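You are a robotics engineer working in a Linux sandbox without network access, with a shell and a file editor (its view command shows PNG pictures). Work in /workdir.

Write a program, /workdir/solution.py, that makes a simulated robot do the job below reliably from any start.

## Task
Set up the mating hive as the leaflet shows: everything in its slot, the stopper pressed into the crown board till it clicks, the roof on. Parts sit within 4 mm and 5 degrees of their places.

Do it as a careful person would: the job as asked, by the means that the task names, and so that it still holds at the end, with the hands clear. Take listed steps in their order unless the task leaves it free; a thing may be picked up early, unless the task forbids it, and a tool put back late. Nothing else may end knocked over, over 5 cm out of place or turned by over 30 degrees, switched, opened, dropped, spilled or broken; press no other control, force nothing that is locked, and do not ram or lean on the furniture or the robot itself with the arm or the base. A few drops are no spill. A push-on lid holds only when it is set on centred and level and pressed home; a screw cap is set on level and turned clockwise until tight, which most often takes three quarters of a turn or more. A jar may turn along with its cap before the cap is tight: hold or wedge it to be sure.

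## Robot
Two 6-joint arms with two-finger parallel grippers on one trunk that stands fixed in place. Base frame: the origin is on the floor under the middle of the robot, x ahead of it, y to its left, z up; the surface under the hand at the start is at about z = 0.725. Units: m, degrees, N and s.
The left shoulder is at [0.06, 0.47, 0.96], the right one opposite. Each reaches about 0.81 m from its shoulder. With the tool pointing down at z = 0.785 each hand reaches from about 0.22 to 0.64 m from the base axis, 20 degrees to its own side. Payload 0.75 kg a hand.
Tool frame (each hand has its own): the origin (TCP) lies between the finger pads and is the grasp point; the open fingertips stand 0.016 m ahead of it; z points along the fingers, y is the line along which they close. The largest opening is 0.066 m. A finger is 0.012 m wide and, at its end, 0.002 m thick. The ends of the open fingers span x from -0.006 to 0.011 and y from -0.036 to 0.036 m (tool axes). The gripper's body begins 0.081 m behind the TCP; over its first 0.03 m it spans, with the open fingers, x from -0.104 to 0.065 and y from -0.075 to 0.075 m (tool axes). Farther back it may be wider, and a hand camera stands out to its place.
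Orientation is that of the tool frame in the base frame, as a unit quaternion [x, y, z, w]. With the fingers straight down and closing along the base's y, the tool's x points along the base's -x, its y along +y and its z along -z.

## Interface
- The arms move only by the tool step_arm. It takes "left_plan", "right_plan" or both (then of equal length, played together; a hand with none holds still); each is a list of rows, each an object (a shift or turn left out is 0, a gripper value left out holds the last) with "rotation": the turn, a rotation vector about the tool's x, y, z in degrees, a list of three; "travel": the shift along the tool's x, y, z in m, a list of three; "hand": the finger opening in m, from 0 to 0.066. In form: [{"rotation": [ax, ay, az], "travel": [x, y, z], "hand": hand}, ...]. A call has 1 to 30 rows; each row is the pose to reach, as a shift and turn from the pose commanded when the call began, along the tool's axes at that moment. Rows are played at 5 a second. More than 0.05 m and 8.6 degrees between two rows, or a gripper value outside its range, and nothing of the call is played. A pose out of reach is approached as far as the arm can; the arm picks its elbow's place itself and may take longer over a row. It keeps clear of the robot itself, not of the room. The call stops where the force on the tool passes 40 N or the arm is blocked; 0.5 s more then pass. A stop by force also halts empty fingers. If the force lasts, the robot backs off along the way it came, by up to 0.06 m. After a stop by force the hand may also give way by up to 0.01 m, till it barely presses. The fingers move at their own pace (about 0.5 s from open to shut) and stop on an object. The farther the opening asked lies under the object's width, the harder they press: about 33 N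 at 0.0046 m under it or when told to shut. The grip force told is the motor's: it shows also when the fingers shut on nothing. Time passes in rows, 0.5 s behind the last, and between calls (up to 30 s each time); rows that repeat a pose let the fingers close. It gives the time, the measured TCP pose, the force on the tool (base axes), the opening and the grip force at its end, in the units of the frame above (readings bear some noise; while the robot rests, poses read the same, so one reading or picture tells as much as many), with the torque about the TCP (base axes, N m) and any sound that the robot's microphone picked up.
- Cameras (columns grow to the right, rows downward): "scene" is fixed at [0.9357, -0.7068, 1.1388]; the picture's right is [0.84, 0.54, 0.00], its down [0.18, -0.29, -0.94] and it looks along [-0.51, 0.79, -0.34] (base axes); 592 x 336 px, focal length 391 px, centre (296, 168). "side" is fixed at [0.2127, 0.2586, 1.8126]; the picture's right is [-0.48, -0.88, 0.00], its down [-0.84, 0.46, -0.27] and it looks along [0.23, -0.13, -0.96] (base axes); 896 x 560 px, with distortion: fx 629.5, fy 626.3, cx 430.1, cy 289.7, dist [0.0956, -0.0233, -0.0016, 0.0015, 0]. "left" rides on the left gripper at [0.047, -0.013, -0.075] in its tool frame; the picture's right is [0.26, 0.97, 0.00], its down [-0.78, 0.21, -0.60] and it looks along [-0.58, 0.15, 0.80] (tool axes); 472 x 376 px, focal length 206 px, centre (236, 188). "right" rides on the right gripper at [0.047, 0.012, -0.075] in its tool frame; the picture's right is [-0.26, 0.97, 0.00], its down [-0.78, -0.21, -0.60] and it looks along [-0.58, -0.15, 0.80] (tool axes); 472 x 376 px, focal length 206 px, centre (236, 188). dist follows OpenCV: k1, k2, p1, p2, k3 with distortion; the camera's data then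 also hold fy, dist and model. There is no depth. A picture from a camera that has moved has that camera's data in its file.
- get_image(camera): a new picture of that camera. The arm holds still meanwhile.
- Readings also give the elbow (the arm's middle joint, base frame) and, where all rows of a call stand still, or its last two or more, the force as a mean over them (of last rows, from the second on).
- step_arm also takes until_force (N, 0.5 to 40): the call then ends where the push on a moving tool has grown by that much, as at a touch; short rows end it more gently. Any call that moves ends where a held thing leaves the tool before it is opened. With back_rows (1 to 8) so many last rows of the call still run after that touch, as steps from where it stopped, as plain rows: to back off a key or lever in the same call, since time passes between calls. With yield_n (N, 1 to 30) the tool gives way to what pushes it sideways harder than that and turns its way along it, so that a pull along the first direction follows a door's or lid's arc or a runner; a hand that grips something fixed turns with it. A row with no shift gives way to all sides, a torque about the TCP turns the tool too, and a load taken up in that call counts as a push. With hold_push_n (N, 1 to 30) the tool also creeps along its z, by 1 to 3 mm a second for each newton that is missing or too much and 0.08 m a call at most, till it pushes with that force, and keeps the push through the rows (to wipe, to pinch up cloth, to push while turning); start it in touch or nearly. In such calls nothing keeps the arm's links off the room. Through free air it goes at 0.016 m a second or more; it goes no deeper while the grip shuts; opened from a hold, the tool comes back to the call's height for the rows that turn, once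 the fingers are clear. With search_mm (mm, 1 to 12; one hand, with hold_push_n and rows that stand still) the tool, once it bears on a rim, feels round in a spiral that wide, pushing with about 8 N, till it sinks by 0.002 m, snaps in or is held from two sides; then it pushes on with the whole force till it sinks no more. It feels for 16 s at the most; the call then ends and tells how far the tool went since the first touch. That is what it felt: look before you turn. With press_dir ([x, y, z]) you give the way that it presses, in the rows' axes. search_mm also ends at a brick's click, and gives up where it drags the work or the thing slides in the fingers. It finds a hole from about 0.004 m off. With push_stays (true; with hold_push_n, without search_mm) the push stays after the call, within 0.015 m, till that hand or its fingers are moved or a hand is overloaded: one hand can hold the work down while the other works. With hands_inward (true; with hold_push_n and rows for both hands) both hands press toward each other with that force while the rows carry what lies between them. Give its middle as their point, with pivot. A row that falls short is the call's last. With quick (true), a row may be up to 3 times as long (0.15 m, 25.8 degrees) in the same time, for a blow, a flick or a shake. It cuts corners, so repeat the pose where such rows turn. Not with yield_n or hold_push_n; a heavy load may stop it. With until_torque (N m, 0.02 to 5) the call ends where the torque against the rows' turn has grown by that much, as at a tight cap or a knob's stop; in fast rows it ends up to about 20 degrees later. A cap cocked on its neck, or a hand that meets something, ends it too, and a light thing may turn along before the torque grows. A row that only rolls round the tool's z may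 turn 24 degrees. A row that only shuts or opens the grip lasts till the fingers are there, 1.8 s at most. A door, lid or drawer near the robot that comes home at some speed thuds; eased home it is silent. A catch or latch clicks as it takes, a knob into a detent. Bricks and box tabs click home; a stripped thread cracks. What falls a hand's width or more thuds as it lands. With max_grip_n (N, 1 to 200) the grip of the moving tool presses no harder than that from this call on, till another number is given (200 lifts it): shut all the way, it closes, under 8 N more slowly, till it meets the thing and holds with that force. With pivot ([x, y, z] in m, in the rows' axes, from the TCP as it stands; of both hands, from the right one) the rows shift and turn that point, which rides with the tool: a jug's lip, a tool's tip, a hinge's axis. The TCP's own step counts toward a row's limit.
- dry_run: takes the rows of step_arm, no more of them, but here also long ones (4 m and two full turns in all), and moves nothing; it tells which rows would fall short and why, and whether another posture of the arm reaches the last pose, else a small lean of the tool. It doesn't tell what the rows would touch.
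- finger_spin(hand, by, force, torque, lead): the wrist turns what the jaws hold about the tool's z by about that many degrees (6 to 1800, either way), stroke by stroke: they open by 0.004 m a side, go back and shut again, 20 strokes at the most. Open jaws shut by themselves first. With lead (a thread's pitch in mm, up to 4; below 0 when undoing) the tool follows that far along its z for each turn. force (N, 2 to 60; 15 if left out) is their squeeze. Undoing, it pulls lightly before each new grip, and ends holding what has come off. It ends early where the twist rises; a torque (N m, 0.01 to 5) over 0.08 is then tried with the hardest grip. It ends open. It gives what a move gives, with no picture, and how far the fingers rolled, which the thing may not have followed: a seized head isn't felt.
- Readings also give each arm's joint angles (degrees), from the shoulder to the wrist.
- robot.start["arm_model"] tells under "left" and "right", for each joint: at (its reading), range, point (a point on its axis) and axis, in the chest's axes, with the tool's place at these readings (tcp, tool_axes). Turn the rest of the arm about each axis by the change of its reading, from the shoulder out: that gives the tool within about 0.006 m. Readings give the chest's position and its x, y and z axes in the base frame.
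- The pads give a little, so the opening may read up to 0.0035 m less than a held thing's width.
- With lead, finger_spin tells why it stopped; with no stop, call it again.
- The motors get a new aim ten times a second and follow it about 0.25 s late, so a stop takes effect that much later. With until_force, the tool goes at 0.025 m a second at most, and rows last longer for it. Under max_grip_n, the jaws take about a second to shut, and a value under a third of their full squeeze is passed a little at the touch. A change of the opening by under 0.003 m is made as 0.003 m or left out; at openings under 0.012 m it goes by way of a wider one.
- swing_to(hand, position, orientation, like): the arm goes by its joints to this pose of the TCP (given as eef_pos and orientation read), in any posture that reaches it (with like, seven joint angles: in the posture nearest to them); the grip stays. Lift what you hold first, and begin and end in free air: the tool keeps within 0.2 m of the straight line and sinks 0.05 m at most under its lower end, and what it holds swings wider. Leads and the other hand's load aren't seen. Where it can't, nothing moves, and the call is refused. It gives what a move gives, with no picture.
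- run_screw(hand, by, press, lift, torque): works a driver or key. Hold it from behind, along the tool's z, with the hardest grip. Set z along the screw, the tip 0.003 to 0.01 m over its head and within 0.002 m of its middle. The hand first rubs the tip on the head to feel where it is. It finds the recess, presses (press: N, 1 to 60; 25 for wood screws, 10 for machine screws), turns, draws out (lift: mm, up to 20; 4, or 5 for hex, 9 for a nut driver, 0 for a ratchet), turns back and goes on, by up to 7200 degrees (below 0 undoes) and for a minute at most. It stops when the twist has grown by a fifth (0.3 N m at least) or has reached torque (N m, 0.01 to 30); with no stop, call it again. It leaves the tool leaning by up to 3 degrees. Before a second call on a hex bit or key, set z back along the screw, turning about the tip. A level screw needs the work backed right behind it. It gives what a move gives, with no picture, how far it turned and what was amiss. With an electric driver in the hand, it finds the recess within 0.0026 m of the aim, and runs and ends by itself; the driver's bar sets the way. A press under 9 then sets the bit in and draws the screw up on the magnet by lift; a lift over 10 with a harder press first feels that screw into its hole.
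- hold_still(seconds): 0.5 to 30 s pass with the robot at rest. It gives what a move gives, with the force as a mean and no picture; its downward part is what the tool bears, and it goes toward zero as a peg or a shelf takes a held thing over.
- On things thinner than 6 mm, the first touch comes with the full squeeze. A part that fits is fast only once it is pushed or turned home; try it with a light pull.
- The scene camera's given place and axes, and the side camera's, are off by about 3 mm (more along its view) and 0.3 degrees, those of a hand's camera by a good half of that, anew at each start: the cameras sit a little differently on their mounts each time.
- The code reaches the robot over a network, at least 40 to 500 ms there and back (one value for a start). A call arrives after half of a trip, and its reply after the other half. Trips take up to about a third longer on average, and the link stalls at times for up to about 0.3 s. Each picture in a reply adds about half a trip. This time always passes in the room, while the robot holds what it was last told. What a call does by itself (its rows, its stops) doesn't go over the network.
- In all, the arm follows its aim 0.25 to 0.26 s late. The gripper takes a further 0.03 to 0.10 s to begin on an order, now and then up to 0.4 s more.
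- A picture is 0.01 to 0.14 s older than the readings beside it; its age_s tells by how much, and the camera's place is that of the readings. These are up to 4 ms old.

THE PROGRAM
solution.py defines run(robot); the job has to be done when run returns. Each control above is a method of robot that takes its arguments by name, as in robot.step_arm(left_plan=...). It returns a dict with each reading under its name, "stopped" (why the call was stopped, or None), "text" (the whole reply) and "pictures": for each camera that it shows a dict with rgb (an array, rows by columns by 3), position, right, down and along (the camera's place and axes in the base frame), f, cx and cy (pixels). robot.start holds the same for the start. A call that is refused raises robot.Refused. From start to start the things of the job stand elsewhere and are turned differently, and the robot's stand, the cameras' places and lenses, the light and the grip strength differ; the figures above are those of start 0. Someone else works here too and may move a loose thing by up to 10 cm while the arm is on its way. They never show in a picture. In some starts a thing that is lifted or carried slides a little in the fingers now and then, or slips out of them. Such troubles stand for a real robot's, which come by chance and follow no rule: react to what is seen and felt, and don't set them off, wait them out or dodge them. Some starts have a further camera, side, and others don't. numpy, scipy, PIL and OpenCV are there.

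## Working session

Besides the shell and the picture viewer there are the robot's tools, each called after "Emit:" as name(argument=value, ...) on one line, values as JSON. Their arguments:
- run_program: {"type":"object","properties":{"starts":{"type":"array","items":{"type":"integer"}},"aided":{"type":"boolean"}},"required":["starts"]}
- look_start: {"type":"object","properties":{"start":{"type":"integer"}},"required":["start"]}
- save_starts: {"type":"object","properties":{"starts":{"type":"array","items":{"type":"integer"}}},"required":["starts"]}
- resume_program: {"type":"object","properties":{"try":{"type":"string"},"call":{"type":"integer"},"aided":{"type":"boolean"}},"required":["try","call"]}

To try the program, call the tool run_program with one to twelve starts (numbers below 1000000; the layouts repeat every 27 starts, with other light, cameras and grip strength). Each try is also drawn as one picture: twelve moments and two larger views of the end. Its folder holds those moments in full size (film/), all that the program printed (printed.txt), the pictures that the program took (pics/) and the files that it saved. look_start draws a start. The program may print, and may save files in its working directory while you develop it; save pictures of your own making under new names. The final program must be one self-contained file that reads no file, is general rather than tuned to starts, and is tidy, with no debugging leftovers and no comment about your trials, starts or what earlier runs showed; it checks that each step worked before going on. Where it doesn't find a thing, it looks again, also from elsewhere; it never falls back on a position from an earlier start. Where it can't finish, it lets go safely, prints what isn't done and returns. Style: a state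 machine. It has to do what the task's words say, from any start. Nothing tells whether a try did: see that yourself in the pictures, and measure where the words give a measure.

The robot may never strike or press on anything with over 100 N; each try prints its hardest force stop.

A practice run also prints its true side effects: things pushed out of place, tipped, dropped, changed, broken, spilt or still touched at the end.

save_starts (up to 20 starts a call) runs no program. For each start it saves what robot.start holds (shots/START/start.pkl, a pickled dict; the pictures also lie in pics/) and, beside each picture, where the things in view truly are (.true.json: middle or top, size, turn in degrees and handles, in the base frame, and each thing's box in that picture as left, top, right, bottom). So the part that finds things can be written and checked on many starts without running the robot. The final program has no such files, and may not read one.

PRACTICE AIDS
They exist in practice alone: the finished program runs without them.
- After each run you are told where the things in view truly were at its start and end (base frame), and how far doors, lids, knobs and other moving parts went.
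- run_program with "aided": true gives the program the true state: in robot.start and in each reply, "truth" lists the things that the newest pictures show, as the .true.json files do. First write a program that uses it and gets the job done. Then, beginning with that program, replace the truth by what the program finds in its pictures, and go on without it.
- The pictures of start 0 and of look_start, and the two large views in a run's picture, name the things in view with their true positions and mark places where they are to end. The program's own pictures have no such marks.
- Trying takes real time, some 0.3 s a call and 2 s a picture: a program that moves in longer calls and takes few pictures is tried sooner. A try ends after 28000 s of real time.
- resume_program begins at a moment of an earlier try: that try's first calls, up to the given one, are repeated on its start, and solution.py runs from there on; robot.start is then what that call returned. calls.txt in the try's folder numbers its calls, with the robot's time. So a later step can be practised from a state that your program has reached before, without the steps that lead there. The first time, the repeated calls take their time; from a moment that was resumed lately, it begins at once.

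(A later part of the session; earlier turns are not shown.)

```bash
cd /workdir/dev; cat src/d_search.py src/e_arm.py
```

```text
# ------------------------------------------------------------------ searching by colour

FIELD = np.array([(0.16, -0.62), (0.82, 0.62)])


def table_look(picture):
    """The features of the bare table in this picture."""
    x, y = np.meshgrid(np.linspace(0.25, 0.65, 50), np.linspace(-0.55, 0.55, 120))
    points = np.c_[x.ravel(), y.ravel(), np.full(x.size, TABLE)]
    uv = picture.project(points)
    seen = sample(picture.features, uv[None])[0][picture.shows(uv)]
    seen = seen[np.all(np.abs(seen - TABLE_LOOK) < (0.42, 0.17, 0.2), 1)]
    return np.median(seen, 0) if len(seen) > 100 else TABLE_LOOK


def palette(picture):
    """Four looks of each material in this picture's light, from dull to bright, where its colours may burn out."""
    up, side = np.moveaxis(LOOKS + table_look(picture) - TABLE_LOOK, 1, 0)
    bright, red, blue = np.moveaxis([side, (side + up) / 2, up, up + (0.12, 0, 0)], 2, 0)
    logs = np.stack([bright + red / 4, bright - red / 4, bright + 0.6 * blue], -1) / 0.6
    return features(np.minimum(np.exp(logs) - 12, 255))


def likeness(seen, looks, shade=1.0):
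    """For each pixel, from 0 to 1, how much it is like one of the looks. Being darker counts by the share shade."""
    best = 0
    for look in looks:
        strength = np.linalg.norm(look[..., 1:] - TABLE_LOOK[1:], axis=-1, keepdims=True)
        off = (seen - look) / np.float32((0.2, 0.06, 0.07) + strength * (0, 0.12, 0.15))
        off[..., 0] *= np.where(off[..., 0] < 0, shade, 1)
        best = np.maximum(best, 1 / (1 + (off * off).sum(-1) / 4) ** 3)
    return best


def look_alike(shape, materials):
    """Whether a shape shows any colour much like one of the materials. The leaflet shows them all."""
    return shape is LEAFLET or any(np.linalg.norm(LOOKS[a, 0, 1:] - LOOKS[b, 0, 1:]) < 0.45 for a in shape.materials for b in materials)


def scattered(places, scores, count, crowd):
    """The indices of the best places, but of no more than a crowd close together."""
    out = []
    for k in np.argsort(-scores)[:50 * count]:
        if len(out) < count and (np.linalg.norm(places[out] - places[k], axis=1) < 0.06).sum() < crowd:
            out.append(k)
    return out


class Hunt:
    """Finds poses at which the outline of a convex body is filled with its colours, and no more."""
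    WAYS = np.array([(math.cos(a), math.sin(a)) for a in np.arange(0.2, 2 * math.pi, math.pi / 6)], np.float32)

    def __init__(self, pictures, hull, materials, others, rng):
        self.hull, self.rng, self.views = hull, rng, []
        self.middle = (hull.min(0) + hull.max(0)) / 2
        for picture in pictures:
            covered, mistakable = picture.hidden.copy(), picture.hidden.copy()
            for other in others:
                for mask in (covered, mistakable)[:1 + look_alike(other.shape, materials)]:
                    picture.cover(apply(other.world, other.shape.hull)[None], 1, mask)
            looks = palette(picture)[:3]
            like = likeness(picture.features, looks[:, list(materials)].reshape(-1, 3))
            like = like / (like + likeness(picture.features, looks[:1, MATERIAL["table"]]) + 0.08) * (mistakable == 0)
            shown = (covered == 0) | (like > 0.4)
            self.views.append((picture, np.pad((like - 0.4) * shown, 1), np.pad(shown, 1)))

    def score(self, poses):
        return self.measure(poses)[0]

    def fill(self, T):
        """How much the part of the body that shows, at a pose, has its colours."""
        _, inside, showing = self.measure(T[None])
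        return (0.4 * showing + inside)[0] / (showing[0] + 0.1)

    def measure(self, poses):
        total = np.zeros((3, len(poses)))
        for picture, like, shown in self.views:
            middle = apply(poses, self.middle[None])[:, 0]
            ahead = (middle - picture.camera.world[:3, 3]) @ picture.camera.world[:3, 2] > 0.08
            i = np.flatnonzero(ahead & (np.abs(picture.project(middle) - picture.size / 2) < picture.size * 0.6).all(1))
            uv = picture.project(apply(poses[i], self.hull)).astype(np.float32)
            rim = np.take_along_axis(uv, (uv @ self.WAYS.T).argmax(1)[..., None], 1)
            rim = np.concatenate([rim, (rim + np.roll(rim, 1, 1)) / 2, (rim + 3 * np.roll(rim, 1, 1)) / 4], 1)
            centre = rim.mean(1, keepdims=True)
            out = rim - centre
            band = unit(out) * (2 + 0.06 * np.linalg.norm(out, axis=2, keepdims=True))
            rings = np.stack([centre + out * 0.45, rim - band, rim + 1.3 * band])
            u, v = np.moveaxis(np.clip(rings + 1.5, 0, picture.size + 1).astype(int), -1, 0)
            colour = like[v, u].mean(2)
            inside, showing = (0.4, 0.6) @ colour[:2], (0.4, 0.6) @ shown[v[:2], u[:2]].mean(2)
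            total[:, i] += inside - 0.8 * colour[2] * showing, inside, showing
        return total

    def stand(self, places, turns):
        """Poses with the middle over x, y and the lowest corner at z."""
        poses = np.tile(EYE, (len(places), 1, 1))
        poses[:, :3, :3] = turns
        poses[:, :3, 3] = places - np.c_[(turns @ self.middle)[:, :2], (turns[:, 2] @ self.hull.T).min(1)]
        return poses

    def best(self, rests, tumbled=False, count=4, draws=7000):
        """The likeliest poses, resting on the table in one of the given ways or lying anyhow."""
        rng = self.rng
        places = np.c_[rng.uniform(*FIELD, (draws, 2)), np.full(draws, TABLE)]
        turns = Rotation.from_rotvec(rng.uniform(-math.pi, math.pi, (draws, 1)) * (0, 0, 1)).as_matrix()
        turns = turns @ np.array(rests)[rng.integers(len(rests), size=draws), :3, :3]
        return self.climb(places, turns, tumbled, count)

    def fallen(self, T, draws=30000):
        """The likeliest poses after a fall from the given one, on top of whatever was below."""
        rng, middle = self.rng, apply(T, self.middle)
        places = np.c_[middle[:2] + rng.normal(size=(draws, 2)) * 0.045, rng.uniform(TABLE, min(middle[2], TABLE + 0.14) + MM, draws)]
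        turns = Rotation.from_rotvec(rng.normal(size=(draws, 3)) * rng.choice((0.1, 0.4, 1.5), (draws, 1))).as_matrix()
        return self.climb(places, turns @ T[:3, :3], True, 3)

    def climb(self, places, turns, tumbled, count):
        rng = self.rng
        keep = scattered(places, self.score(self.stand(places, turns)), 40, 10)
        places, turns = places[keep], turns[keep]
        free = np.array([1, 1, tumbled, tumbled, tumbled, 1])
        for k, size in enumerate((1, 1, 0.5, 0.5, 0.25, 0.12) + (0.7, 0.5, 0.35, 0.25, 0.25, 0.12) * 2 * tumbled):
            steps = rng.normal(size=(len(places), 30, 6)) * free * size * (0.014, 0.014, 0.008, 0.4, 0.4, 0.4)
            steps[:, 0] = 0
            near = (places[:, None] + steps[..., :3]).reshape(-1, 3)
            near[:, 2] = np.maximum(near[:, 2], TABLE)
            turned = Rotation.from_rotvec(steps[..., 3:].reshape(-1, 3)).as_matrix() @ np.repeat(turns, 30, 0)
            scores = self.score(self.stand(near, turned)).reshape(-1, 30)
            keep = scores.argmax(1) + 30 * np.arange(len(places))
            keep = keep[np.argsort(-scores.max(1))[:max(70 - 6 * k, 14)]]
            places, turns, scores = near[keep], turned[keep], scores.flat[keep]
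        poses, out = self.stand(places, turns), []
        for k in np.argsort(-scores):
            if scores[k] > max(0.15, 0.45 * scores.max()) and not any(self.same(poses[k], poses[i]) for i in out):
                out.append(k)
        return list(poses[out][scattered(places[out], scores[out], count, 2)])

    def same(self, A, B):
        apart = np.linalg.norm(apply(A, self.hull)[:, None] - apply(B, self.hull), axis=2)
        return apart.min(1).mean() < 0.008 + 0.06 * np.ptp(self.hull, axis=0).max()


class Rummage(Hunt):
    """Finds poses of a thing that may lie on or in others: its faces explain the pictures better than these do."""

    def __init__(self, pictures, shape, others, ground, rng):
        self.hull, self.middle, self.rng, self.views = shape.hull, shape.middle, rng, []
        self.solid, self.room = shape.solid, sum((other.boxes() for other in others), TABLE_TOP)
        materials = sorted(shape.materials)
        self.points, self.normals, stuff = shape.skin()
        self.layer = np.searchsorted(materials, stuff)
        for picture in pictures:
            seen, looks = cv2.resize(picture.features, picture.size // 2, interpolation=cv2.INTER_AREA), palette(picture)
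            rows, columns = np.indices(seen.shape[:2])
            seen = np.stack([seen, cv2.GaussianBlur(seen, (0, 0), 1.5)])
            eye, R = picture.camera.world[:3, 3], picture.camera.world[:3, :3]
            rays = unit(np.c_[(np.c_[columns.ravel(), rows.ravel()] * 2 + 0.5 - picture.centre) / picture.f, np.ones(rows.size)]) @ R.T
            depth, expected, _ = (x.reshape(*rows.shape, *x.shape[1:]) for x in cast(others, eye, rays))
            foot = (eye + rays * (TABLE - eye[2]) / np.minimum(rays[:, 2:], -MM))[:, :2].reshape(*rows.shape, 2)
            unknown = np.isinf(depth) & ((foot < ground[0] - 0.04) | (foot > ground[1] + 0.04)).any(2) | (expected == MATERIAL["paper"])
            like = np.array([likeness(seen, looks[:, m], 0.7).max(0) for m in materials])
            odds = np.log((0.75 * like + 0.2 * like.max(0) + 0.05) / (likeness(seen, looks[:, expected], 0.5).max(0) + 0.05)) / 3
            odds = np.where(unknown, np.minimum(odds, (like - 0.7) / 3), odds)
            depth[picture.hidden[::2, ::2] > 0] = 0
            self.views.append((picture, np.pad(odds, ((0, 0), (1, 1), (1, 1))), np.pad(depth, 1)))

    def score(self, poses):
        """Less for floating, and for reaching into other things."""
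        gaps = self.solid.gaps(poses, self.room, 0.015) if len(poses) < 5000 else 0
        return self.measure(poses)[0] - 12 * len(self.views) * np.maximum(np.abs(gaps) - 0.003, 0)

    def fill(self, T):
        odds, showing = self.measure(T[None])
        return 0.4 + odds[0] / (showing[0] + 0.1)

    def measure(self, poses):
        some = slice(None, 40 if len(poses) > 5000 else 160)
        points, normals, layer = np.float32(self.points[some]), np.float32(self.normals[some]), self.layer[some]
        total = np.zeros((2, len(poses)))
        for picture, odds, depth in self.views:
            local = np.float32(inv(picture.camera.world) @ poses)
            at = apply(local, points)
            far = np.sqrt((at * at).sum(2))
            facing = np.maximum(-(at * (normals @ np.swapaxes(local[:, :3, :3], 1, 2))).sum(2) / far, 0)
            uv = at[..., :2] / np.maximum(at[..., 2:], MM) * np.float32(picture.f / 2) + np.float32(picture.centre / 2 + 1.25)
            u, v = np.moveaxis(np.clip(uv, 0, picture.size // 2 + 1).astype(int), -1, 0)
            showing = 4 * facing * (far < depth[v, u] + 0.004)
            total += (showing * odds[layer, v, u]).mean(1), showing.mean(1)
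        return total


# ------------------------------------------------------------------ the arms

class Trouble(Exception):
    """A step did not work out."""


# Degrees by which each joint rests off its command: by weight (SAG) and, against its last
# motion, by friction (DRAG). Columns: constant, then per metre of lever of elbow, wrist, hand.
SAG = np.array([(0, 0, 0, 0), (0.164, 1.54, -0.06, 1.535), (-0.103, 0, 0.51, 1.2),
                (0, 0, 0, 6.04), (0.047, 0, 0, 1.77), (0, 0, 0, 0)])
DRAG = np.array([(0.15, 0, 0, 0), (0.052, 0.39, 0.06, 1.285), (0.27, 0, 0.07, 0.425),
                 (0.13, 0, 0, 0), (0.153, 0, 0, 0.43), (0.13, 0, 0, 0)])
HAND_MASS = 0.5
WIDE = 0.066
TIP = shift(3.5, 0, 16)
FINGERTIPS = np.array([(0, 0.03, 0.01), (0, -0.03, 0.01), (0, 0, -0.02)])


def paced(path):
    """The rows after the first, with more between them where the arm is stretched: there, speed reads as a great force."""
    rows = []
    for a, b in zip(path, path[1:]):
        ease = np.clip((min(a[2], b[2]) - 11) / 48, 0.2, 1) ** 1.5
        n = int(np.abs((b - a)[1:3] / (4.5, 6.5)).max() / ease) + 1
        rows += [a + (b - a) * (k + 1) / n for k in range(n)]
    return rows


class Sight(Node):
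    """A hand's camera as it stood at given joint readings."""

    def __init__(self, arm):
        self.arm, self.read, self.basis_of, self.cached = arm, arm.read, (None, None), None

    @property
    def world(self):
        arm = self.arm
        if self.basis_of[0] is not arm.error or self.basis_of[1] is not arm.camera.T:
            self.basis_of = arm.error, arm.camera.T
            self.cached = links(arm.shoulder, self.read + arm.error)[-1] @ arm.camera.T
        return self.cached

    def sway(self, size):
        arm, M = self.arm, np.zeros((6, size))
        M[:, arm.slot] = adjoint(inv(arm.camera.T)) @ jacobian(arm.shoulder, self.read + arm.error)
        M[:, arm.camera.slot] = np.eye(6)
        return M


class Arm(Node):
    """An arm's tool frame. Its uncertain quantities are the errors of the joint readings."""

    def __init__(self, side, robot, belief, call):
        super().__init__(side)
        self.belief, self.call = belief, call
        self.mirror = 1 if side == "left" else -1
        self.signs = np.array([-self.mirror, 1, 1, -self.mirror, 1, -self.mirror])
        self.shoulder = np.array([0.06, 0.47 * self.mirror, 0.96])
        self.home = np.array([-15.0 * self.mirror, -15, 100, 0, 90, 0])
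        self.error, self.read, self.way, self.bias = np.zeros(6), None, np.ones(6), np.zeros((2, 6))
        self.load, self.load_grip, self.mass, self.held_width, self.opening = None, None, 0, 0, WIDE
        belief.reset(self, np.diag(np.radians([1.2, 1.2, 1.2, 3, 2.2, 3])))
        self.sense(robot.start)
        self.aim, self.aim_is_exact = self.T, False
        self.camera = Node(side + " camera", inv(self.T) @ camera_pose(robot.start["pictures"][side]), self)
        belief.reset(self.camera, spread(1.3, 1.3, 2.5, 0.2, 0.2, 0.2))

    @property
    def q(self):
        return self.read + self.error

    def state(self):
        return self.error

    def nudge(self, state, step):
        self.error = state + np.degrees(step)
        self.T = links(self.shoulder, self.q)[-1]

    def basis(self):
        return jacobian(self.shoulder, self.q)

    def sense(self, reply):
        """Takes the readings in; the tool's pose refines the rounded joint angles."""
        q = np.delete(reply[self.name + "_joint angles"], 2) * self.signs
        told = pose(reply[self.name + "_eef_pos"], Rotation.from_quat(reply[self.name + "_orientation"]).as_matrix())
        weight = 1 / np.array([5e-5] * 3 + [6e-4] * 3)
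        A = np.vstack([jacobian(self.shoulder, q) * weight[:, None], np.eye(6) / 5e-4])
        off = np.r_[step_between(links(self.shoulder, q)[-1], told) * weight, np.zeros(6)]
        q = q + np.degrees(np.linalg.lstsq(A, off, rcond=None)[0])
        if self.read is not None:
            moved = np.abs(q - self.read)
            self.belief.loosen(self, np.diag(np.radians(0.013 * np.sqrt(moved + moved.mean()))))
        self.read, self.width = q, reply[self.name + "_width"]
        self.force = np.array(reply[self.name + "_ft_force"])
        self.nudge(self.error, np.zeros(6))

    def hand(self):
        """The boxes of the gripper and of what it holds, in the tool frame."""
        boxes = gripper(self.width)
        return boxes + self.load.shape.solid.moved(self.load.T) if self.load else boxes

    def boxes(self, q=None):
        frames = links(self.shoulder, self.q if q is None else q)
        return gripper(self.width).moved(frames[6]) + FOREARM_BOX.moved(frames[2]) + UPPER_ARM_BOX.moved(frames[1])

    def droop(self, path, ways, push=0):
        """How far the joints will rest off their commands along a path, the fingertips pushing down with so many N."""
        frames = links(self.shoulder, path)
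        origins, axes = frames[:, :6, :3, 3], (frames[:, :6, :3, :3] @ JOINT_AXES[:, :, None])[..., 0]

        def lever(frame, point):
            return (np.cross(apply(frames[:, frame], [point]) - origins, (0, 0, -1)) * axes).sum(2)

        hand = lever(6, (0, 0, -0.1)) - push / (9.81 * HAND_MASS) * lever(6, TIP[:3, 3])
        if self.load:
            hand += self.mass / HAND_MASS * lever(6, apply(self.load.T, self.load.shape.middle))
        levers = np.stack([lever(2, (0, 0, 0)), lever(4, (0, 0, 0)), hand], 2)
        drag = DRAG[:, 0] + np.abs((levers * DRAG[:, 1:]).sum(2))
        return SAG[:, 0] + (levers * SAG[:, 1:]).sum(2) - ways * drag + np.where(ways > 0, *self.bias)

    def follow(self, path, learn=0.0, push=0):
        """Plays joint angles, one set a row, making up for sag and friction."""
        path, ways, turning = paced([self.q, *path]), [], self.q
        for q in path:
            onward = (q - turning) * self.way
            self.way = np.where(onward < -0.02, -self.way, self.way)
            turning = np.where((onward > 0) | (onward < -0.02), q, turning)
            ways.append(self.way)
        path, ways = np.vstack([self.q, path, path[-1]]), np.array([ways[0], *ways, ways[-1]])
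        reply = self.play(links(self.shoulder, path - self.error - self.droop(path, ways, push))[:, -1])
        miss = np.clip(self.q - path[-1], -1.5, 1.5)
        self.bias += learn * miss * np.minimum(0.5 + np.abs(miss), 1) * np.where([self.way > 0, self.way < 0], 1, 0.5)
        return reply

    def play(self, poses):
        rows = []
        for A, B in zip([self.aim, *poses], poses):
            step = step_between(A, B)
            n = int(max(np.linalg.norm(step[:3]) / 0.046, np.linalg.norm(step[3:]) / 0.14)) + 1
            rows += [A @ step_pose(step * (k + 1) / n) for k in range(n)]
        for chunk in np.array_split(rows, math.ceil(len(rows) / 28)):
            steps = [step_between(self.aim, T) for T in chunk]
            plan = [{"travel": s[:3].tolist(), "rotation": np.degrees(s[3:]).tolist()} for s in steps]
            reply = self.call("step_arm", **{self.name + "_plan": plan})
            self.aim = chunk[-1]
            if reply["stopped"]:
                self.lose_aim()
                raise Trouble(f"the {self.name} arm was stopped: {reply['stopped']}")
        return reply

    def bear_down(self, T, push):
        """With the tool held up near a pose, makes the fingertips push straight down."""
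        q = joints_for(self.shoulder, T[None])
        goal = links(self.shoulder, q - self.error - self.droop(q, 0 * q, push))[0, -1]
        self.play(self.aim @ step_poses(np.outer((0.3, 0.6, 0.85, 1, 1, 1), step_between(self.aim, goal))))

    def lose_aim(self):
        """After a stop the commanded pose can only be guessed."""
        self.aim_is_exact = False
        self.aim = links(self.shoulder, self.read - self.droop(self.q[None], 0 * self.way[None])[0])[-1]

    def travel(self, chain):
        """Goes by straight lines in joint space through free air."""
        if not self.aim_is_exact:
            q = self.read - self.droop(self.q[None], 0 * self.way[None])[0]
            T = links(self.shoulder, q)[-1]
            self.call("swing_to", hand=self.name, position=T[:3, 3].tolist(),
                      orientation=Rotation.from_matrix(T[:3, :3]).as_quat().tolist(),
                      like=np.insert(q * self.signs, 2, 0).tolist())
            self.aim, self.aim_is_exact = T, True
        path = []
        for a, b in zip(chain, chain[1:]):
            n = int(np.abs((b - a) / (3.5, 3.5, 5, 7, 6, 9)).max()) + 3
            path += list(a + (b - a) * (1 - np.cos(np.linspace(0.6, math.pi, n)))[:, None] / 2)
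        self.follow(np.array(path), learn=0.3)

    def glide(self, goal, pace=0.012, learn=0.5, push=0):
        """Moves the tool along a straight line, easing off at the end."""
        step = step_between(self.T, goal)
        n = int(max(np.linalg.norm(step[:3]) / pace, np.linalg.norm(step[3:]) / 0.08) + 2.5)
        share = 1 - (1 - np.arange(1, n + 1) / n) ** 1.7
        poses = self.T @ step_poses(step * share[:, None])
        if leeway(self.shoulder, poses).min() < min(-2, leeway(self.shoulder, self.T) - 1):
            raise Trouble(f"the {self.name} arm cannot reach there")
        return self.follow(joints_for(self.shoulder, poses), learn, push)

    def miss(self, goal, points=FINGERTIPS):
        """How far the worst of some points on the tool is off its goal; height counts little."""
        return np.linalg.norm((apply(self.T, points) - apply(goal, points)) * (1, 1, 0.35), axis=1).max()

    def settle(self, goal, within=0.8 * MM, points=FINGERTIPS):
        for _ in range(4):
            if self.miss(goal, points) > within:
                self.glide(goal)

    def grip(self, opening):
        if abs(opening - self.opening) > MM:
            self.opening = opening
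            self.call("step_arm", **{self.name + "_plan": [{"hand": float(opening)}] * 3})

    def open(self):
        self.grip(WIDE)

    def hold(self, thing, grip):
        self.load, self.load_grip, self.mass, self.held_width = thing, grip, thing.mass, self.width

    def has_lost_load(self):
        return self.load is not None and self.width < 0.4 * self.held_width

    def picture(self, other):
        picture = Picture(self.call("get_image", camera=self.name)["pictures"][self.name], Sight(self))
        picture.cover(apply(self.T, finger_hulls(self.width)), 3)
        picture.cover(apply(other.T, finger_hulls(other.width)), 3)
        picture.cover(other.boxes().corners()[-6:], 2)
        return picture
```

```bash
cd /workdir/dev; cat src/c_vision.py
```

```text
# ------------------------------------------------------------------ what is known

class Node:
    """A frame that rides on its parent, or stands in the room if it has none."""

    def __init__(self, name, T=EYE, parent=None):
        self.name, self.T, self.parent, self.slot = name, T, parent, None

    @property
    def world(self):
        return self.T if self.parent is None else self.parent.world @ self.T

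    def rides_on(self, other):
        return self is other or (self.parent is not None and self.parent.rides_on(other))

    def state(self):
        return self.T

    def nudge(self, state, step):
        self.T = state @ step_pose(step)

    def basis(self):
        """The step of this frame for each of its uncertain quantities."""
        return np.eye(6)

    def sway(self, size):
        """The step of this frame in the room, as a function of all uncertain quantities."""
        M = np.zeros((6, size)) if self.parent is None else adjoint(inv(self.T)) @ self.parent.sway(size)
        M[:, self.slot] += self.basis()
        return M


class Belief:
    """The joint covariance of all nodes, six quantities each."""

    def __init__(self):
        self.nodes, self.cov = [], np.zeros((0, 0))

    def reset(self, node, doubt):
        if node.slot is None:
            node.slot = slice(len(self.cov), len(self.cov) + 6)
            self.nodes.append(node)
            self.cov = np.pad(self.cov, (0, 6))
        self.cov[node.slot, :] = self.cov[:, node.slot] = 0
        self.loosen(node, doubt)

    def loosen(self, node, doubt):
        self.cov[node.slot, node.slot] += doubt @ doubt.T

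    def relative(self, node, other):
        size = len(self.cov)
        return node.sway(size) - adjoint(inv(node.world) @ other.world) @ other.sway(size)

    def save(self):
        return [(n, n.parent, n.state()) for n in self.nodes], self.cov.copy()

    def restore(self, saved):
        for node, parent, state in saved[0]:
            node.parent = parent
            node.nudge(state, np.zeros(6))
        self.cov = saved[1].copy()


# ------------------------------------------------------------------ fitting shapes to pictures

def features(rgb):
    """Brightness and two colour ratios, on a logarithmic scale."""
    c = np.log(np.asarray(rgb, np.float32) + 12)
    r, g, b = c[..., 0], c[..., 1], c[..., 2]
    return np.stack([(r + g) * 0.3, (r - g) * 1.2, b - (r + g) / 2], -1)


def colour_fit(seen, expected):
    """1 where the hue and saturation seen agree with those expected, falling to 0."""
    c, e = seen[..., 1:], expected[..., 1:]
    strength = (e * e).sum(-1)
    scale = np.clip((c * e).sum(-1) / (strength + 1e-6), 0.55, 1.35)
    off = ((c - scale[..., None] * e) ** 2).sum(-1)
    return 1 / (1 + (off / (0.02 + 0.03 * strength)) ** 2)


def sample(image, uv):
    uv = uv.astype(np.float32)
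    return cv2.remap(image, uv[..., 0], uv[..., 1], cv2.INTER_LINEAR, borderMode=cv2.BORDER_REPLICATE)


def cast(things, o, d):
    """Distance, material and normal of what each ray meets first."""
    far, material, normal = np.full(len(d), np.inf), np.zeros(len(d), int), np.tile([0.0, 0, 1], (len(d), 1))
    for thing in things:
        T = thing.world
        R = T[:3, :3]
        rays, distance, stuff, n = thing.shape.cast((o - T[:3, 3]) @ R, d @ R)
        nearer = distance < far[rays]
        rays = rays[nearer]
        far[rays], material[rays], normal[rays] = distance[nearer], stuff[nearer], n[nearer] @ R.T
    return far, material, normal


class Picture:
    def __init__(self, data, camera):
        self.camera, self.rgb = camera, data["rgb"]
        self.f = np.array([data["f"], data.get("fy", data["f"])])
        self.centre = np.array([data["cx"], data["cy"]]) - 0.5
        self.distortion = data.get("dist")
        self.size = np.array(self.rgb.shape[1::-1])
        self.soft = cv2.GaussianBlur(self.rgb.astype(np.float32), (0, 0), 0.6)
        self.features = features(self.soft)
        self.hidden = np.zeros(self.rgb.shape[:2], np.uint8)

    def project(self, points):
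        local = apply(inv(self.camera.world), points)
        u = local[..., :2] / np.maximum(local[..., 2:], MM)
        if self.distortion is not None:
            k1, k2, p1, p2 = self.distortion[:4]
            x, y = u[..., 0], u[..., 1]
            r2 = np.minimum(x * x + y * y, 2)
            g = 1 + k1 * r2 + k2 * r2 * r2
            u = np.stack([x * g + 2 * p1 * x * y + p2 * (r2 + 2 * x * x), y * g + p1 * (r2 + 2 * y * y) + 2 * p2 * x * y], -1)
        return u * self.f + self.centre

    def cover(self, hulls, margin, mask=None):
        """Marks the pixels behind convex bodies, given by their corners, as hidden."""
        mask = self.hidden if mask is None else mask
        depth = apply(inv(self.camera.world), hulls)[..., 2]
        for corners, ahead in zip(self.project(hulls), depth):
            if ahead.max() > 0.01:
                outline = cv2.convexHull(np.clip(corners, -3e4, 3e4).astype(np.int32))
                cv2.fillConvexPoly(mask, outline, 1)
                cv2.polylines(mask, [outline], True, 1, 2 * margin)

    def shows(self, uv, border=2):
        inside = np.all((uv >= border) & (uv <= self.size - 1 - border), -1)
        at = np.clip(np.rint(uv), 0, self.size - 1).astype(int)
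        return inside & (self.hidden[at[..., 1], at[..., 0]] == 0)


class Outline:
    """The visible edge points of one thing in one picture, with the look of both sides."""

    def __init__(self, picture, thing, scene, most=350):
        self.picture, self.thing = picture, thing
        T, eye = thing.world, picture.camera.world[:3, 3]
        points, ways = apply(T, thing.shape.points), thing.shape.ways @ T[:3, :3].T
        uv = picture.project(points)
        i = np.flatnonzero(picture.shows(uv) & ((points - eye) @ picture.camera.world[:3, 2] > 0.02))
        ray = unit(points[i] - eye)
        seen = cast(scene, eye, ray)[0] > np.linalg.norm(points[i] - eye, axis=1) - 0.4 * MM
        i, ray = i[seen], ray[seen]
        along = picture.project(points[i] + ways[i] * MM) - uv[i]
        normal = unit(along[:, ::-1] * [-1, 1])
        across = unit(np.cross(ray, ways[i]))
        across *= np.sign(((picture.project(points[i] + across * MM) - uv[i]) * normal).sum(1))[:, None]
        beside = unit(ray + across * np.array([0.25, -0.25, 2, -2])[:, None, None] / picture.f[0])
        far, material, facing = (x.reshape(4, len(i), *x.shape[1:]) for x in cast(scene, eye, beside.reshape(-1, 3)))
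        up = np.clip(facing[..., 2:], 0, 1)
        looks = LOOKS[material, 0] * up + LOOKS[material, 1] * (1 - up)
        contrast = np.linalg.norm(looks[0] - looks[1], axis=1)
        crease = (np.abs((facing[0] * facing[1]).sum(1)) < 0.5) | (np.ptp(np.minimum(far[:2], 9), axis=0) > 0.015)
        crowded = (np.linalg.norm(looks[:2] - looks[2:], axis=2) > 0.12) | ((facing[:2] * facing[2:]).sum(2) < 0.5)
        length = np.minimum(np.linalg.norm(along, axis=1) * Shape.STEP / MM / 3, 1)
        weight = np.where(contrast > 0.12, np.minimum(contrast / 0.5, 1), 0.25 * crease) * length * 0.35 ** crowded.sum(0)
        change = looks[0] - looks[1] + looks[2] - looks[3]
        k = np.flatnonzero(weight > 0.04)
        stride = max(1, len(k) / most)
        k = k[(np.arange(int(len(k) / stride)) * stride).astype(int)]
        self.points, self.normal, self.weight = thing.shape.points[i[k]], normal[k], weight[k] * stride
        self.looks, self.doubt = looks[2:, k], HUE_DOUBT[material[2:, k]]
        self.change, self.signed = unit(change[k]), np.linalg.norm(change[k], axis=1) > 0.24

    def profile(self, reach, pitch):
        """How much each place along each point's normal looks like that edge, and where it is."""
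        uv = self.picture.project(apply(self.thing.world, self.points))
        gap, count = int(round(1 / pitch)), int(math.ceil(reach / pitch))
        t = np.arange(-count - 2 * gap, count + 2 * gap + 1) * pitch
        at = uv[:, None] + t[:, None] * self.normal[:, None]
        seen, light = sample(self.picture.features, at), sample(self.picture.soft, at)
        glare = np.clip((light[..., 0] - 238) / 15, 0, 0.85)

        def aside(values, pixels):
            return values[:, (2 + pixels) * gap:values.shape[1] - (2 - pixels) * gap]

        change = aside(seen, 1) - aside(seen, -1)
        size = np.linalg.norm(change, axis=-1)
        agree = (change * self.change[:, None]).sum(-1) / (size + 1e-6)
        score = np.where(self.signed[:, None], np.clip(agree, 0, 1), 0.8) * size ** 2 / (size ** 2 + 0.006)
        for pixels, look, doubt in zip((2, -2), self.looks, self.doubt[..., None]):
            doubt = np.maximum(doubt, aside(glare, pixels) * (look[:, :1] > GLARING))
            score *= doubt + (1 - doubt) * colour_fit(aside(seen, pixels), look[:, None])
        slope = np.linalg.norm(aside(light, 1) - aside(light, -1), axis=-1)
        before, here, after = slope[:, :-2], slope[:, 1:-1], slope[:, 2:]
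        peak = np.pad((here >= before) & (here > after), ((0, 0), (1, 1)))
        fine = np.clip(0.5 * (before - after) / np.minimum(before - 2 * here + after, -1e-6), -0.5, 0.5)
        shown = self.picture.shows(at, 1)
        return score * peak * aside(shown, 2) * aside(shown, -2), aside(t[None], 0) + np.pad(fine, ((0, 0), (1, 1))) * pitch

    def jacobian(self):
        """Pixels along the normals for a step of the thing."""
        nearby = self.picture.project(apply(self.thing.world, self.points + np.eye(4, 3)[:, None] * 1e-4))
        slope = ((nearby[:3] - nearby[3]) * self.normal).sum(2).T * 1e4
        return np.c_[slope, np.cross(self.points, slope)]


class Fit:
    """Moves the nodes, within their uncertainty, till the things' edges fall on those seen."""
    TRUST = 0.25
    SHAKE = spread(0.15, 0.15, 0.25, 0.05, 0.05, 0.05)

    def __init__(self, belief, pictures, things, scene, tries=3, reach=60):
        self.belief, self.things, self.scene, self.reach = belief, things, scene, reach
        self.pairs = [(p, t) for p in pictures for t in things]
        self.start = [(node, node.state()) for node in belief.nodes]
        self.rng = np.random.default_rng(0)
        self.whiten()
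        self.z, self.cov = np.zeros(self.root.shape[1]), np.eye(self.root.shape[1])
        self.draw()
        results = []
        for z in self.guesses(tries):
            self.set(z)
            self.refine(3.5, 2.2, 1.5)
            self.refine(1.3, 1.0)
            results.append((self.judge(), self.z))
        self.set(max(results, key=lambda r: r[0])[1])
        self.refine(1.0, 0.8)
        self.merit = self.judge()

    def whiten(self):
        """Finds the few independent unit normal quantities that show in the pictures."""
        M = np.array([self.belief.relative(t, p.camera) for p, t in self.pairs])
        scaled = (M * np.array([1, 1, 1, 0.1, 0.1, 0.1])[:, None]).reshape(-1, M.shape[2])
        size, way = np.linalg.eigh(scaled @ self.belief.cov @ scaled.T)
        keep = size > 1e-10
        self.root = self.belief.cov @ scaled.T @ (way[:, keep] / np.sqrt(size[keep]))
        self.steps = dict(zip(self.pairs, M @ self.root))

    def set(self, z):
        self.z, x = z, self.root @ z
        for node, state in self.start:
            node.nudge(state, x[node.slot])

    def draw(self):
        self.lines = [o for o in (Outline(p, t, self.scene) for p, t in self.pairs) if len(o.points) > 2]
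        if self.lines:
            self.J = np.vstack([o.jacobian() @ self.steps[o.picture, o.thing] for o in self.lines])
            self.weight = np.concatenate([o.weight for o in self.lines])
            ends = np.cumsum([0] + [len(o.points) for o in self.lines])
            self.rows = [slice(a, b) for a, b in zip(ends, ends[1:])]

    def profiles(self, reach, pitch=1.0):
        return (np.vstack(x) for x in zip(*(o.profile(reach, pitch) for o in self.lines)))

    def guesses(self, tries, draws=500):
        """Distinct starting points, from random sets of likely edge matches."""
        if not self.lines:
            return [self.z]
        wander = np.linalg.norm(self.J, axis=1)
        reach = int(np.clip(2.5 * np.percentile(wander, 85) + 2, 4, self.reach))
        score, at = self.profiles(reach)
        odds = (score ** 2 * self.weight[:, None] * np.exp(-0.5 * (at / (1.5 * wander[:, None] + 1)) ** 2)).ravel()
        if odds.sum() <= 0:
            return [self.z]
        Z = [self.z[None]]
        for k in (2, 3, 4, 6):
            pick = self.rng.choice(len(odds), (draws, k), p=odds / odds.sum())
            A = self.J[pick // score.shape[1]]
            Z.append((A * np.linalg.solve(A @ A.transpose(0, 2, 1) + 0.7 * np.eye(k), at.ravel()[pick][..., None])).sum(1))
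        Z = np.vstack(Z)
        some = self.rng.permutation(len(score))[:300]
        J, weight = self.J[some], self.weight[some] * len(score) / len(some)
        score, at, rows = score[some].astype(np.float32), at[some], np.arange(len(some))
        apart = np.subtract.outer(*[np.arange(score.shape[1], dtype=np.float32)] * 2)
        for width in (2.5, 1.8, 1.2):
            near = score[:, None, :] * np.exp(-0.5 * (apart / width) ** 2)
            where = np.clip(np.rint(Z @ J.T) + reach, 0, 2 * reach).astype(int)
            value = near.max(2)[rows, where] * weight
            best = np.argsort(0.5 * (Z * Z).sum(1) - self.TRUST * value.sum(1))[:60]
            goal = at[rows, near.argmax(2)[rows, where[best]]]
            WJ = value[best][:, :, None] * J * self.TRUST / width
            Z = np.linalg.solve(WJ.transpose(0, 2, 1) @ J + np.eye(J.shape[1]), (WJ * goal[:, :, None]).sum(1)[..., None])[..., 0]
        out = []
        for z in Z:
            if len(out) < tries and all(np.average((J @ (z - y)) ** 2, weights=weight) > 4 for y in out):
                out.append(z)
        return out

    def matches(self, width):
        score, at = self.profiles(2.5 * width + 1, 0.5 if width < 2 else 1.0)
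        near = score * np.exp(-0.5 * (at / width) ** 2)
        rows, k = np.arange(len(near)), near.argmax(1)
        return near[rows, k] * self.weight, at[rows, k]

    def refine(self, *widths):
        self.draw()
        for width in widths if self.lines else ():
            value, goal = self.matches(width)
            self.stiffness = value * self.TRUST / (0.5 * width) ** 2
            WJ = self.J * self.stiffness[:, None]
            self.set(self.z + np.linalg.solve(WJ.T @ self.J + np.eye(len(self.z)), WJ.T @ goal - self.z))

    def judge(self):
        """Sets for each thing the edge length that should show, and the share of it that does."""
        self.due, found = dict.fromkeys(self.things, 0.0), dict.fromkeys(self.things, 0.0)
        if self.lines:
            value = self.matches(1.0)[0]
            for line, rows in zip(self.lines, self.rows):
                found[line.thing] += value[rows].sum()
                self.due[line.thing] += line.weight.sum()
        self.share = {t: found[t] / (self.due[t] + 1) for t in self.things}
        return self.TRUST * (sum(found.values()) - 0.3 * sum(self.due.values())) - 0.5 * self.z @ self.z

    def keep(self):
        """Narrows the belief by what was seen, allowing for small errors of shape and lens."""
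        gain = np.eye(len(self.z))
        for line, rows in zip(self.lines, self.rows) if self.lines else ():
            J, steps = line.jacobian(), self.steps[line.picture, line.thing]
            told = (J * self.stiffness[rows, None]).T @ J
            shake = adjoint(inv(line.thing.world) @ line.picture.camera.world) @ self.SHAKE
            gain += steps.T @ np.linalg.solve(np.eye(6) + told @ shake @ shake.T, told) @ steps
        self.belief.cov = self.belief.cov - self.root @ (np.eye(len(gain)) - np.linalg.inv(gain)) @ self.root.T
```

```bash
cd /workdir/dev; cat dev.py; cat lg.sh stub.sh ovs.sh; cat w1.py | head -60; ls /workdir/runs | tail -20
```

```text
"""Development harness: logs, overlays, replay."""
import os
os.environ.setdefault('OMP_NUM_THREADS','1'); os.environ.setdefault('OPENBLAS_NUM_THREADS','1')
import sys, time, pickle, traceback, glob, re
sys.path.insert(0,'/workdir/dev')
import main
from main import *
from world import true_pose, NAMES
np.set_printoptions(precision=2,suppress=True,linewidth=200)
class Logged:
    def __init__(s,r):
        s.t0=time.time(); s.r=r; s.start=r.start; s.Refused=r.Refused; s.n=0; s.clock=0; s.truth={}; s.f=open('log.pkl','wb'); s.put('start',{},r.start)
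    def put(s,name,a,rep):
        pickle.dump((name,a,rep),s.f); s.f.flush()
        if isinstance(rep,dict):
            s.clock=rep.get('clock',s.clock)
            if rep.get('truth'): s.truth=rep['truth']
    def __getattr__(s,name):
        def f(**a):
            try: rep=getattr(s.r,name)(**a)
            except s.Refused as e: s.put(name,a,str(e)); raise
            s.n+=1; s.put(name,a,rep)
            if time.time()-s.t0>3000: raise TimeoutError('dev limit')
            if name!='get_image':
                extra=[l for l in rep['text'].split('\n') if l.strip() and not l.startswith(('clock','left_','right_','chest','left joints allow','right joints allow','stops so far'))]
                if extra: print('   [%d] %s'%(s.n,' | '.join(extra)[:400]))
            return rep
        return f
def read_log(run):
    f=open(f'/workdir/runs/{run}/log.pkl','rb'); out=[]
    while True:
        try: out.append(pickle.load(f))
        except EOFError: return out
def read_first(run): return pickle.load(open(f'/workdir/runs/{run}/log.pkl','rb'))[2]
class Replay:
    class Refused(Exception): pass
    def __init__(s,run): s.L=read_log(run); s.start=s.L[0][2]; s.i=0; s.n=0; s.clock=0; s.truth={}
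    def __getattr__(s,name):
        def f(**a):
            s.i+=1
            if s.i>=len(s.L): raise SystemExit('end of log')
            n,b,rep=s.L[s.i]
            if n!=name or set(a)!=set(b) and name!='get_image' or a.get('camera')!=b.get('camera'): raise SystemExit(f'diverged at {s.i}: {name} {list(a)} vs {n} {list(b)}')
            if isinstance(rep,str): raise s.Refused(rep)
            s.n+=1; s.clock=rep.get('clock',s.clock)
            if rep.get('truth'): s.truth=rep['truth']
            return rep
        return f
def overlay(job,pictures,things,tag,k=2):
    ims=[]; dots=[]
    for p in pictures[:4]:
        im=cv2.resize(p.rgb,None,fx=k,fy=k,interpolation=cv2.INTER_CUBIC)
        for t in things:
            o=Outline(p,t,list(dict.fromkeys(job.known()+[t])),900)
            if not len(o.points): continue
            score,at=o.profile(3.5,0.5); v=(score*np.exp(-0.5*at**2)).max(1)
            for u,x in zip((p.project(apply(t.world,o.points))+.5)*k-.5,v): im[int(round(u[1])),int(round(u[0]))]=(0,255,0) if x>.45 else (0,0,255) if x>.15 else (255,0,255)
        ims.append(im)
    os.makedirs('ov',exist_ok=True); cv2.imwrite(f'ov/{job.robot.n:04d}_{tag}.jpg',np.hstack(ims)[...,::-1],[1,92,cv2.IMWRITE_JPEG_SAMPLING_FACTOR,cv2.IMWRITE_JPEG_SAMPLING_FACTOR_444])
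def short(t): return t.name.replace('comb frame ','fr').split()[-1][:6]
def vs_truth(job,things):
    out=[]
    for t in things:
        c=[u for u in job.robot.truth or () if t.name.startswith(u['name'])]
        if c and t.name!='leaflet':
            u=min(c,key=lambda u:np.linalg.norm(u['centre']-t.centre())); T=t.world
            out.append('%s%s y%+.0f t%.0f/%.0f'%(short(t),((t.centre()-u['centre'])*1000).round(0),(math.degrees(math.atan2(T[1,0],T[0,0]))-u['yaw']+90)%180-90,math.degrees(math.acos(min(1,T[2,2]))),u['tilt']))
    return ' '.join(out)
class Dev(Job):
    def say(s,*a): print('%4d %5.0fs'%(s.robot.n,s.robot.clock),*a,flush=True)
    depth=0
    def match(s,pictures,things):
        if not s.depth: s.snap(pictures,things)
        t0=time.process_time(); s.depth+=1; lost=super().match(pictures,things); s.depth-=1
        if s.depth: return lost
        f=s.fit; txt=' '.join('%s %.2f/%.0f'%(short(t),f.share[t],f.due[t]) for t in f.things if f.due[t]>1)
        held=[t for t in things if t in s.parts and (isinstance(t.parent,Arm) or t.parent is s.hive) and s.hive in things and t is s.part]
        for t in held:
            g=min(t.goals,key=lambda g:angle_between(g,inv(s.hive.world)@t.world)); e=step_between(g,inv(s.hive.world)@t.world)
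            txt+=' | off %s %s'%((g[:3,:3]@e[:3]*1000).round(1),np.degrees(g[:3,:3]@e[3:]).round(1))
        s.say('match',''.join(p.camera.arm.name[0] for p in pictures),txt,'LOST '+str([t.name for t in lost]) if lost else '','%.1fs'%(time.process_time()-t0),vs_truth(s,things[:2]))
        overlay(s,pictures,things,'m'); return lost
    def case(s,thing,pictures):
        os.makedirs('cases',exist_ok=True)
        P=[(dict(rgb=p.rgb,f=p.f[0],cx=p.centre[0]+.5,cy=p.centre[1]+.5),s.arms.index(p.camera.arm),p.camera.read,p.hidden,p.truth) for p in pictures]
        pickle.dump((s.data(),s.things.index(thing),P),open('cases/%04d_%s.pkl'%(s.robot.n,short(thing)),'wb'))
    def spot(s,thing,pictures,*more,**kw):
        if thing.tumbles and len(pictures)>1: s.case(thing,pictures)
        t0=time.process_time(); ok=super().spot(thing,pictures,*more,**kw)
        if ok or len(pictures)>1: s.say('spot',thing.name,len(pictures),ok,'%.2f/%.0f'%(s.fit.share[thing],s.fit.due[thing]) if ok else '',thing.centre().round(3),'%.1fs'%(time.process_time()-t0),vs_truth(s,[thing]) if ok else '')
        if ok: overlay(s,list({p:0 for p,t in s.fit.pairs}),s.family(thing),'s'+short(thing))
        return ok
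    def lower(s,arm,T,points,*a):
        ok=super().lower(arm,T,points,*a)
        s.say('   lower',ok,((arm.T-T)[:3,3]*1000).round(1),'miss %.1f'%(arm.miss(T,points)*1000),'F',arm.force); return ok
    def take(s,arm,thing,grip):
        T=thing.world@grip.T
        s.say('take',arm.name,thing.name,'tilt %.0f'%math.degrees(math.acos(np.clip(-T[2,2],-1,1))),'q',joints_for(arm.shoulder,T).round(0),'w %.1f'%(grip.width*1000)); super().take(arm,thing,grip); s.say('   width %.1f'%(arm.width*1000))
    def choose(s):
        if not getattr(s,'told',0): s.told=1; s.say('ALL',vs_truth(s,s.known()),[a.error for a in s.arms])
        s.dump(); return super().choose()
    def photo(s,arm):
        p=super().photo(arm); p.n=s.robot.n; p.truth=s.robot.truth; return p
    def snap(s,pictures,things):
        with open('snaps.pkl','ab') as f: pickle.dump(dict(s.data(),n=s.robot.n,pics=[p.n for p in pictures],things=[s.things.index(t) for t in things],part=s.part and s.things.index(s.part)),f)
    def dump(s): os.makedirs('st',exist_ok=True); pickle.dump(s.data(),open(f'st/{s.robot.n:04d}.pkl','wb'))
    def data(s):
        idx=lambda n:None if n is None else s.belief.nodes.index(n)
        d={'nodes':[(idx(n.parent),n.state(),{k:getattr(n,k) for k in ('known','seen','tumbles','placed','bias','way','aim','aim_is_exact','opening','read','width') if hasattr(n,k)}) for n in s.belief.nodes],'cov':s.belief.cov,'stations':s.stations,'ground':s.planner.ground}
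        return d
    def load(s,path):
        d=pickle.load(open(path,'rb')) if isinstance(path,str) else path; N=s.belief.nodes
        for n,(p,st,more) in zip(N,d['nodes']):
            n.parent=None if p is None else N[p]; n.__dict__.update(more); n.nudge(st,np.zeros(6))
        s.belief.cov=d['cov']; s.stations=d['stations']; g=d.get('ground'); s.planner.ground=FIELD if g is None or np.array_equal(g,FIELD) else np.array([g.min(0),g.max(0)]); s.planner.searching=False
        for t in s.things: t.seen=t.seen or t.known
class Surveyor(Dev):
    def survey(s):
        s.look_round(SURVEY); s.say('ALL',vs_truth(s,s.known()),[a.error for a in s.arms]); s.dump()
def survey(robot):
    out=sys.stdout; sys.stdout=open('log.txt','w'); Surveyor(Logged(robot)).run(); sys.stdout.close(); sys.stdout=out
def run(robot,resume=None):
    out=sys.stdout; sys.stdout=open('log.txt','w',buffering=1)
    try: run_(robot,resume)
    finally: sys.stdout.close(); sys.stdout=out
    L=open('log.txt').read().split('\n'); c=Counter(re.sub(r'[0-9.]{3,}','',l)[:70] for l in L if l.startswith(('Trouble','Not done','The hive is','Traceback')))
    print('; '.join('%s x%d'%kv for kv in c.items()),'|',L[-2][:160])
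def run_(robot,resume=None):
    t0=time.time()
    if resume:
        class R:
            start=dict(robot.start,**{k:v for k,v in read_first(resume[0]).items() if k not in('truth',)})
            def __getattr__(s,n): return getattr(robot,n)
        r=Logged(R()); job=Dev(r); job.load(f'/workdir/runs/{resume[0]}/st/{resume[1]:04d}.pkl'); r.n=resume[1]
    else: r=Logged(robot); job=Dev(r)
    try: job.run()
    except Exception: traceback.print_exc(file=sys.stdout)
    job.say('END placed',[short(p) for p in job.parts if p.placed],'real %.0fs'%(time.time()-t0))
def full(run): return os.path.basename(sorted(glob.glob(f'/workdir/runs/{run}*'))[0])
def resumed(run):
    m=re.search(r"\('(\w+)',(\d+)\)",open(f'/workdir/runs/{run}/solution.py').read()); return m and (m[1],int(m[2]))
if __name__=='__main__':
    os.system('rm -rf /tmp/rp'); os.makedirs('/tmp/rp'); os.chdir('/tmp/rp'); name=full(sys.argv[1]); r=Replay(name); job=Dev(r); R=resumed(name)
    if R: job.load(f'/workdir/runs/{R[0]}/st/{R[1]:04d}.pkl'); r.n=R[1]
    job.run()
#!/bin/bash
# lg.sh RUN [width] : short log
r=$(ls -d /workdir/runs/$1* | head -1)
grep -v "lower True\|   width\| match " $r/log.txt | cut -c1-${2:-150}; grep -c LOST $r/log.txt
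#!/bin/bash
# stub.sh [run call]
if [ -n "$1" ]; then R="('$(basename /workdir/runs/$1*)',$2)"; else R=None; fi
echo "import sys; sys.path.insert(0,'/workdir/dev')
import dev
def run(robot): dev.run(robot,$R)" > /workdir/solution.py
#!/bin/bash
# ovs.sh RUN scale n...
r=$(ls -d /workdir/runs/$1* | head -1); s=$2; shift; shift
python3 - "$r" "$s" "$@" <<'P'
import sys,glob,cv2,numpy as np
r,s=sys.argv[1],float(sys.argv[2]); T=[]
for n in sys.argv[3:]:
    f=sorted(glob.glob(f'{r}/ov/{int(n.split("_")[0]):04d}_{n.split("_")[1] if "_" in n else ""}*'))[0]; im=cv2.imread(f)
    for k in range(im.shape[1]//944):
        t=cv2.resize(im[:,944*k:944*k+944],None,fx=s,fy=s,interpolation=cv2.INTER_AREA); cv2.putText(t,n,(5,20),0,.7,(0,255,255),2); T.append(t)
c=min(len(T),int(1500/(944*s)))
while len(T)%c: T.append(T[0]*0)
cv2.imwrite('/workdir/v/a.png',np.vstack([np.hstack(T[i:i+c]) for i in range(0,len(T),c)]))
P
from dev import *
def load_snap(run,n):
    f=open(f'/workdir/runs/{full(run)}/snaps.pkl','rb')
    while True:
        d=pickle.load(f)
        if d['n']==n: break
    class R:
        start=read_first('028_start7'); n=0; clock=0; truth=[]
        class Refused(Exception): pass
    job=Dev(R()); job.load(d); job.part=d['part'] is not None and job.things[d['part']]
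    for t in job.things:
        if isinstance(t.parent,Arm): t.parent.load=t; t.parent.mass=t.mass; t.parent.load_grip=None
    return job
if __name__=='__main__':
    job=load_snap('039',295); part=job.part; arm=job.arm=part.parent; job.goal=job.planner.goal_for(arm,part,arm.width); other=job.planner.other(arm)
    tools=[job.site(part)@s@job.goal@inv(part.T) for s in (part.stops[0],part.stops[1],EYE)]
    print([leeway(arm.shoulder,T) for T in tools],other.q)
    def go(a,T,must=True):
        r=job.planner.route(a,joints_for(a.shoulder,T)); print('go',T[:3,3],r is not None, a.boxes(joints_for(a.shoulder,T)).gaps(EYE,arm.boxes())); return r is not None
    job.go=go; other.open=lambda:0; job.park=lambda a:0
    for k in range(5): print(len(job.watch(tools)))
034_start7
035_start7
036_start54
036_start59
037_start54
038_start54
039_start7
040_start7
041_start7
042_start7
043_start1
043_start12
043_start3
043_start9
044_start13
044_start14
044_start15
044_start16
044_start17
044_start18
```

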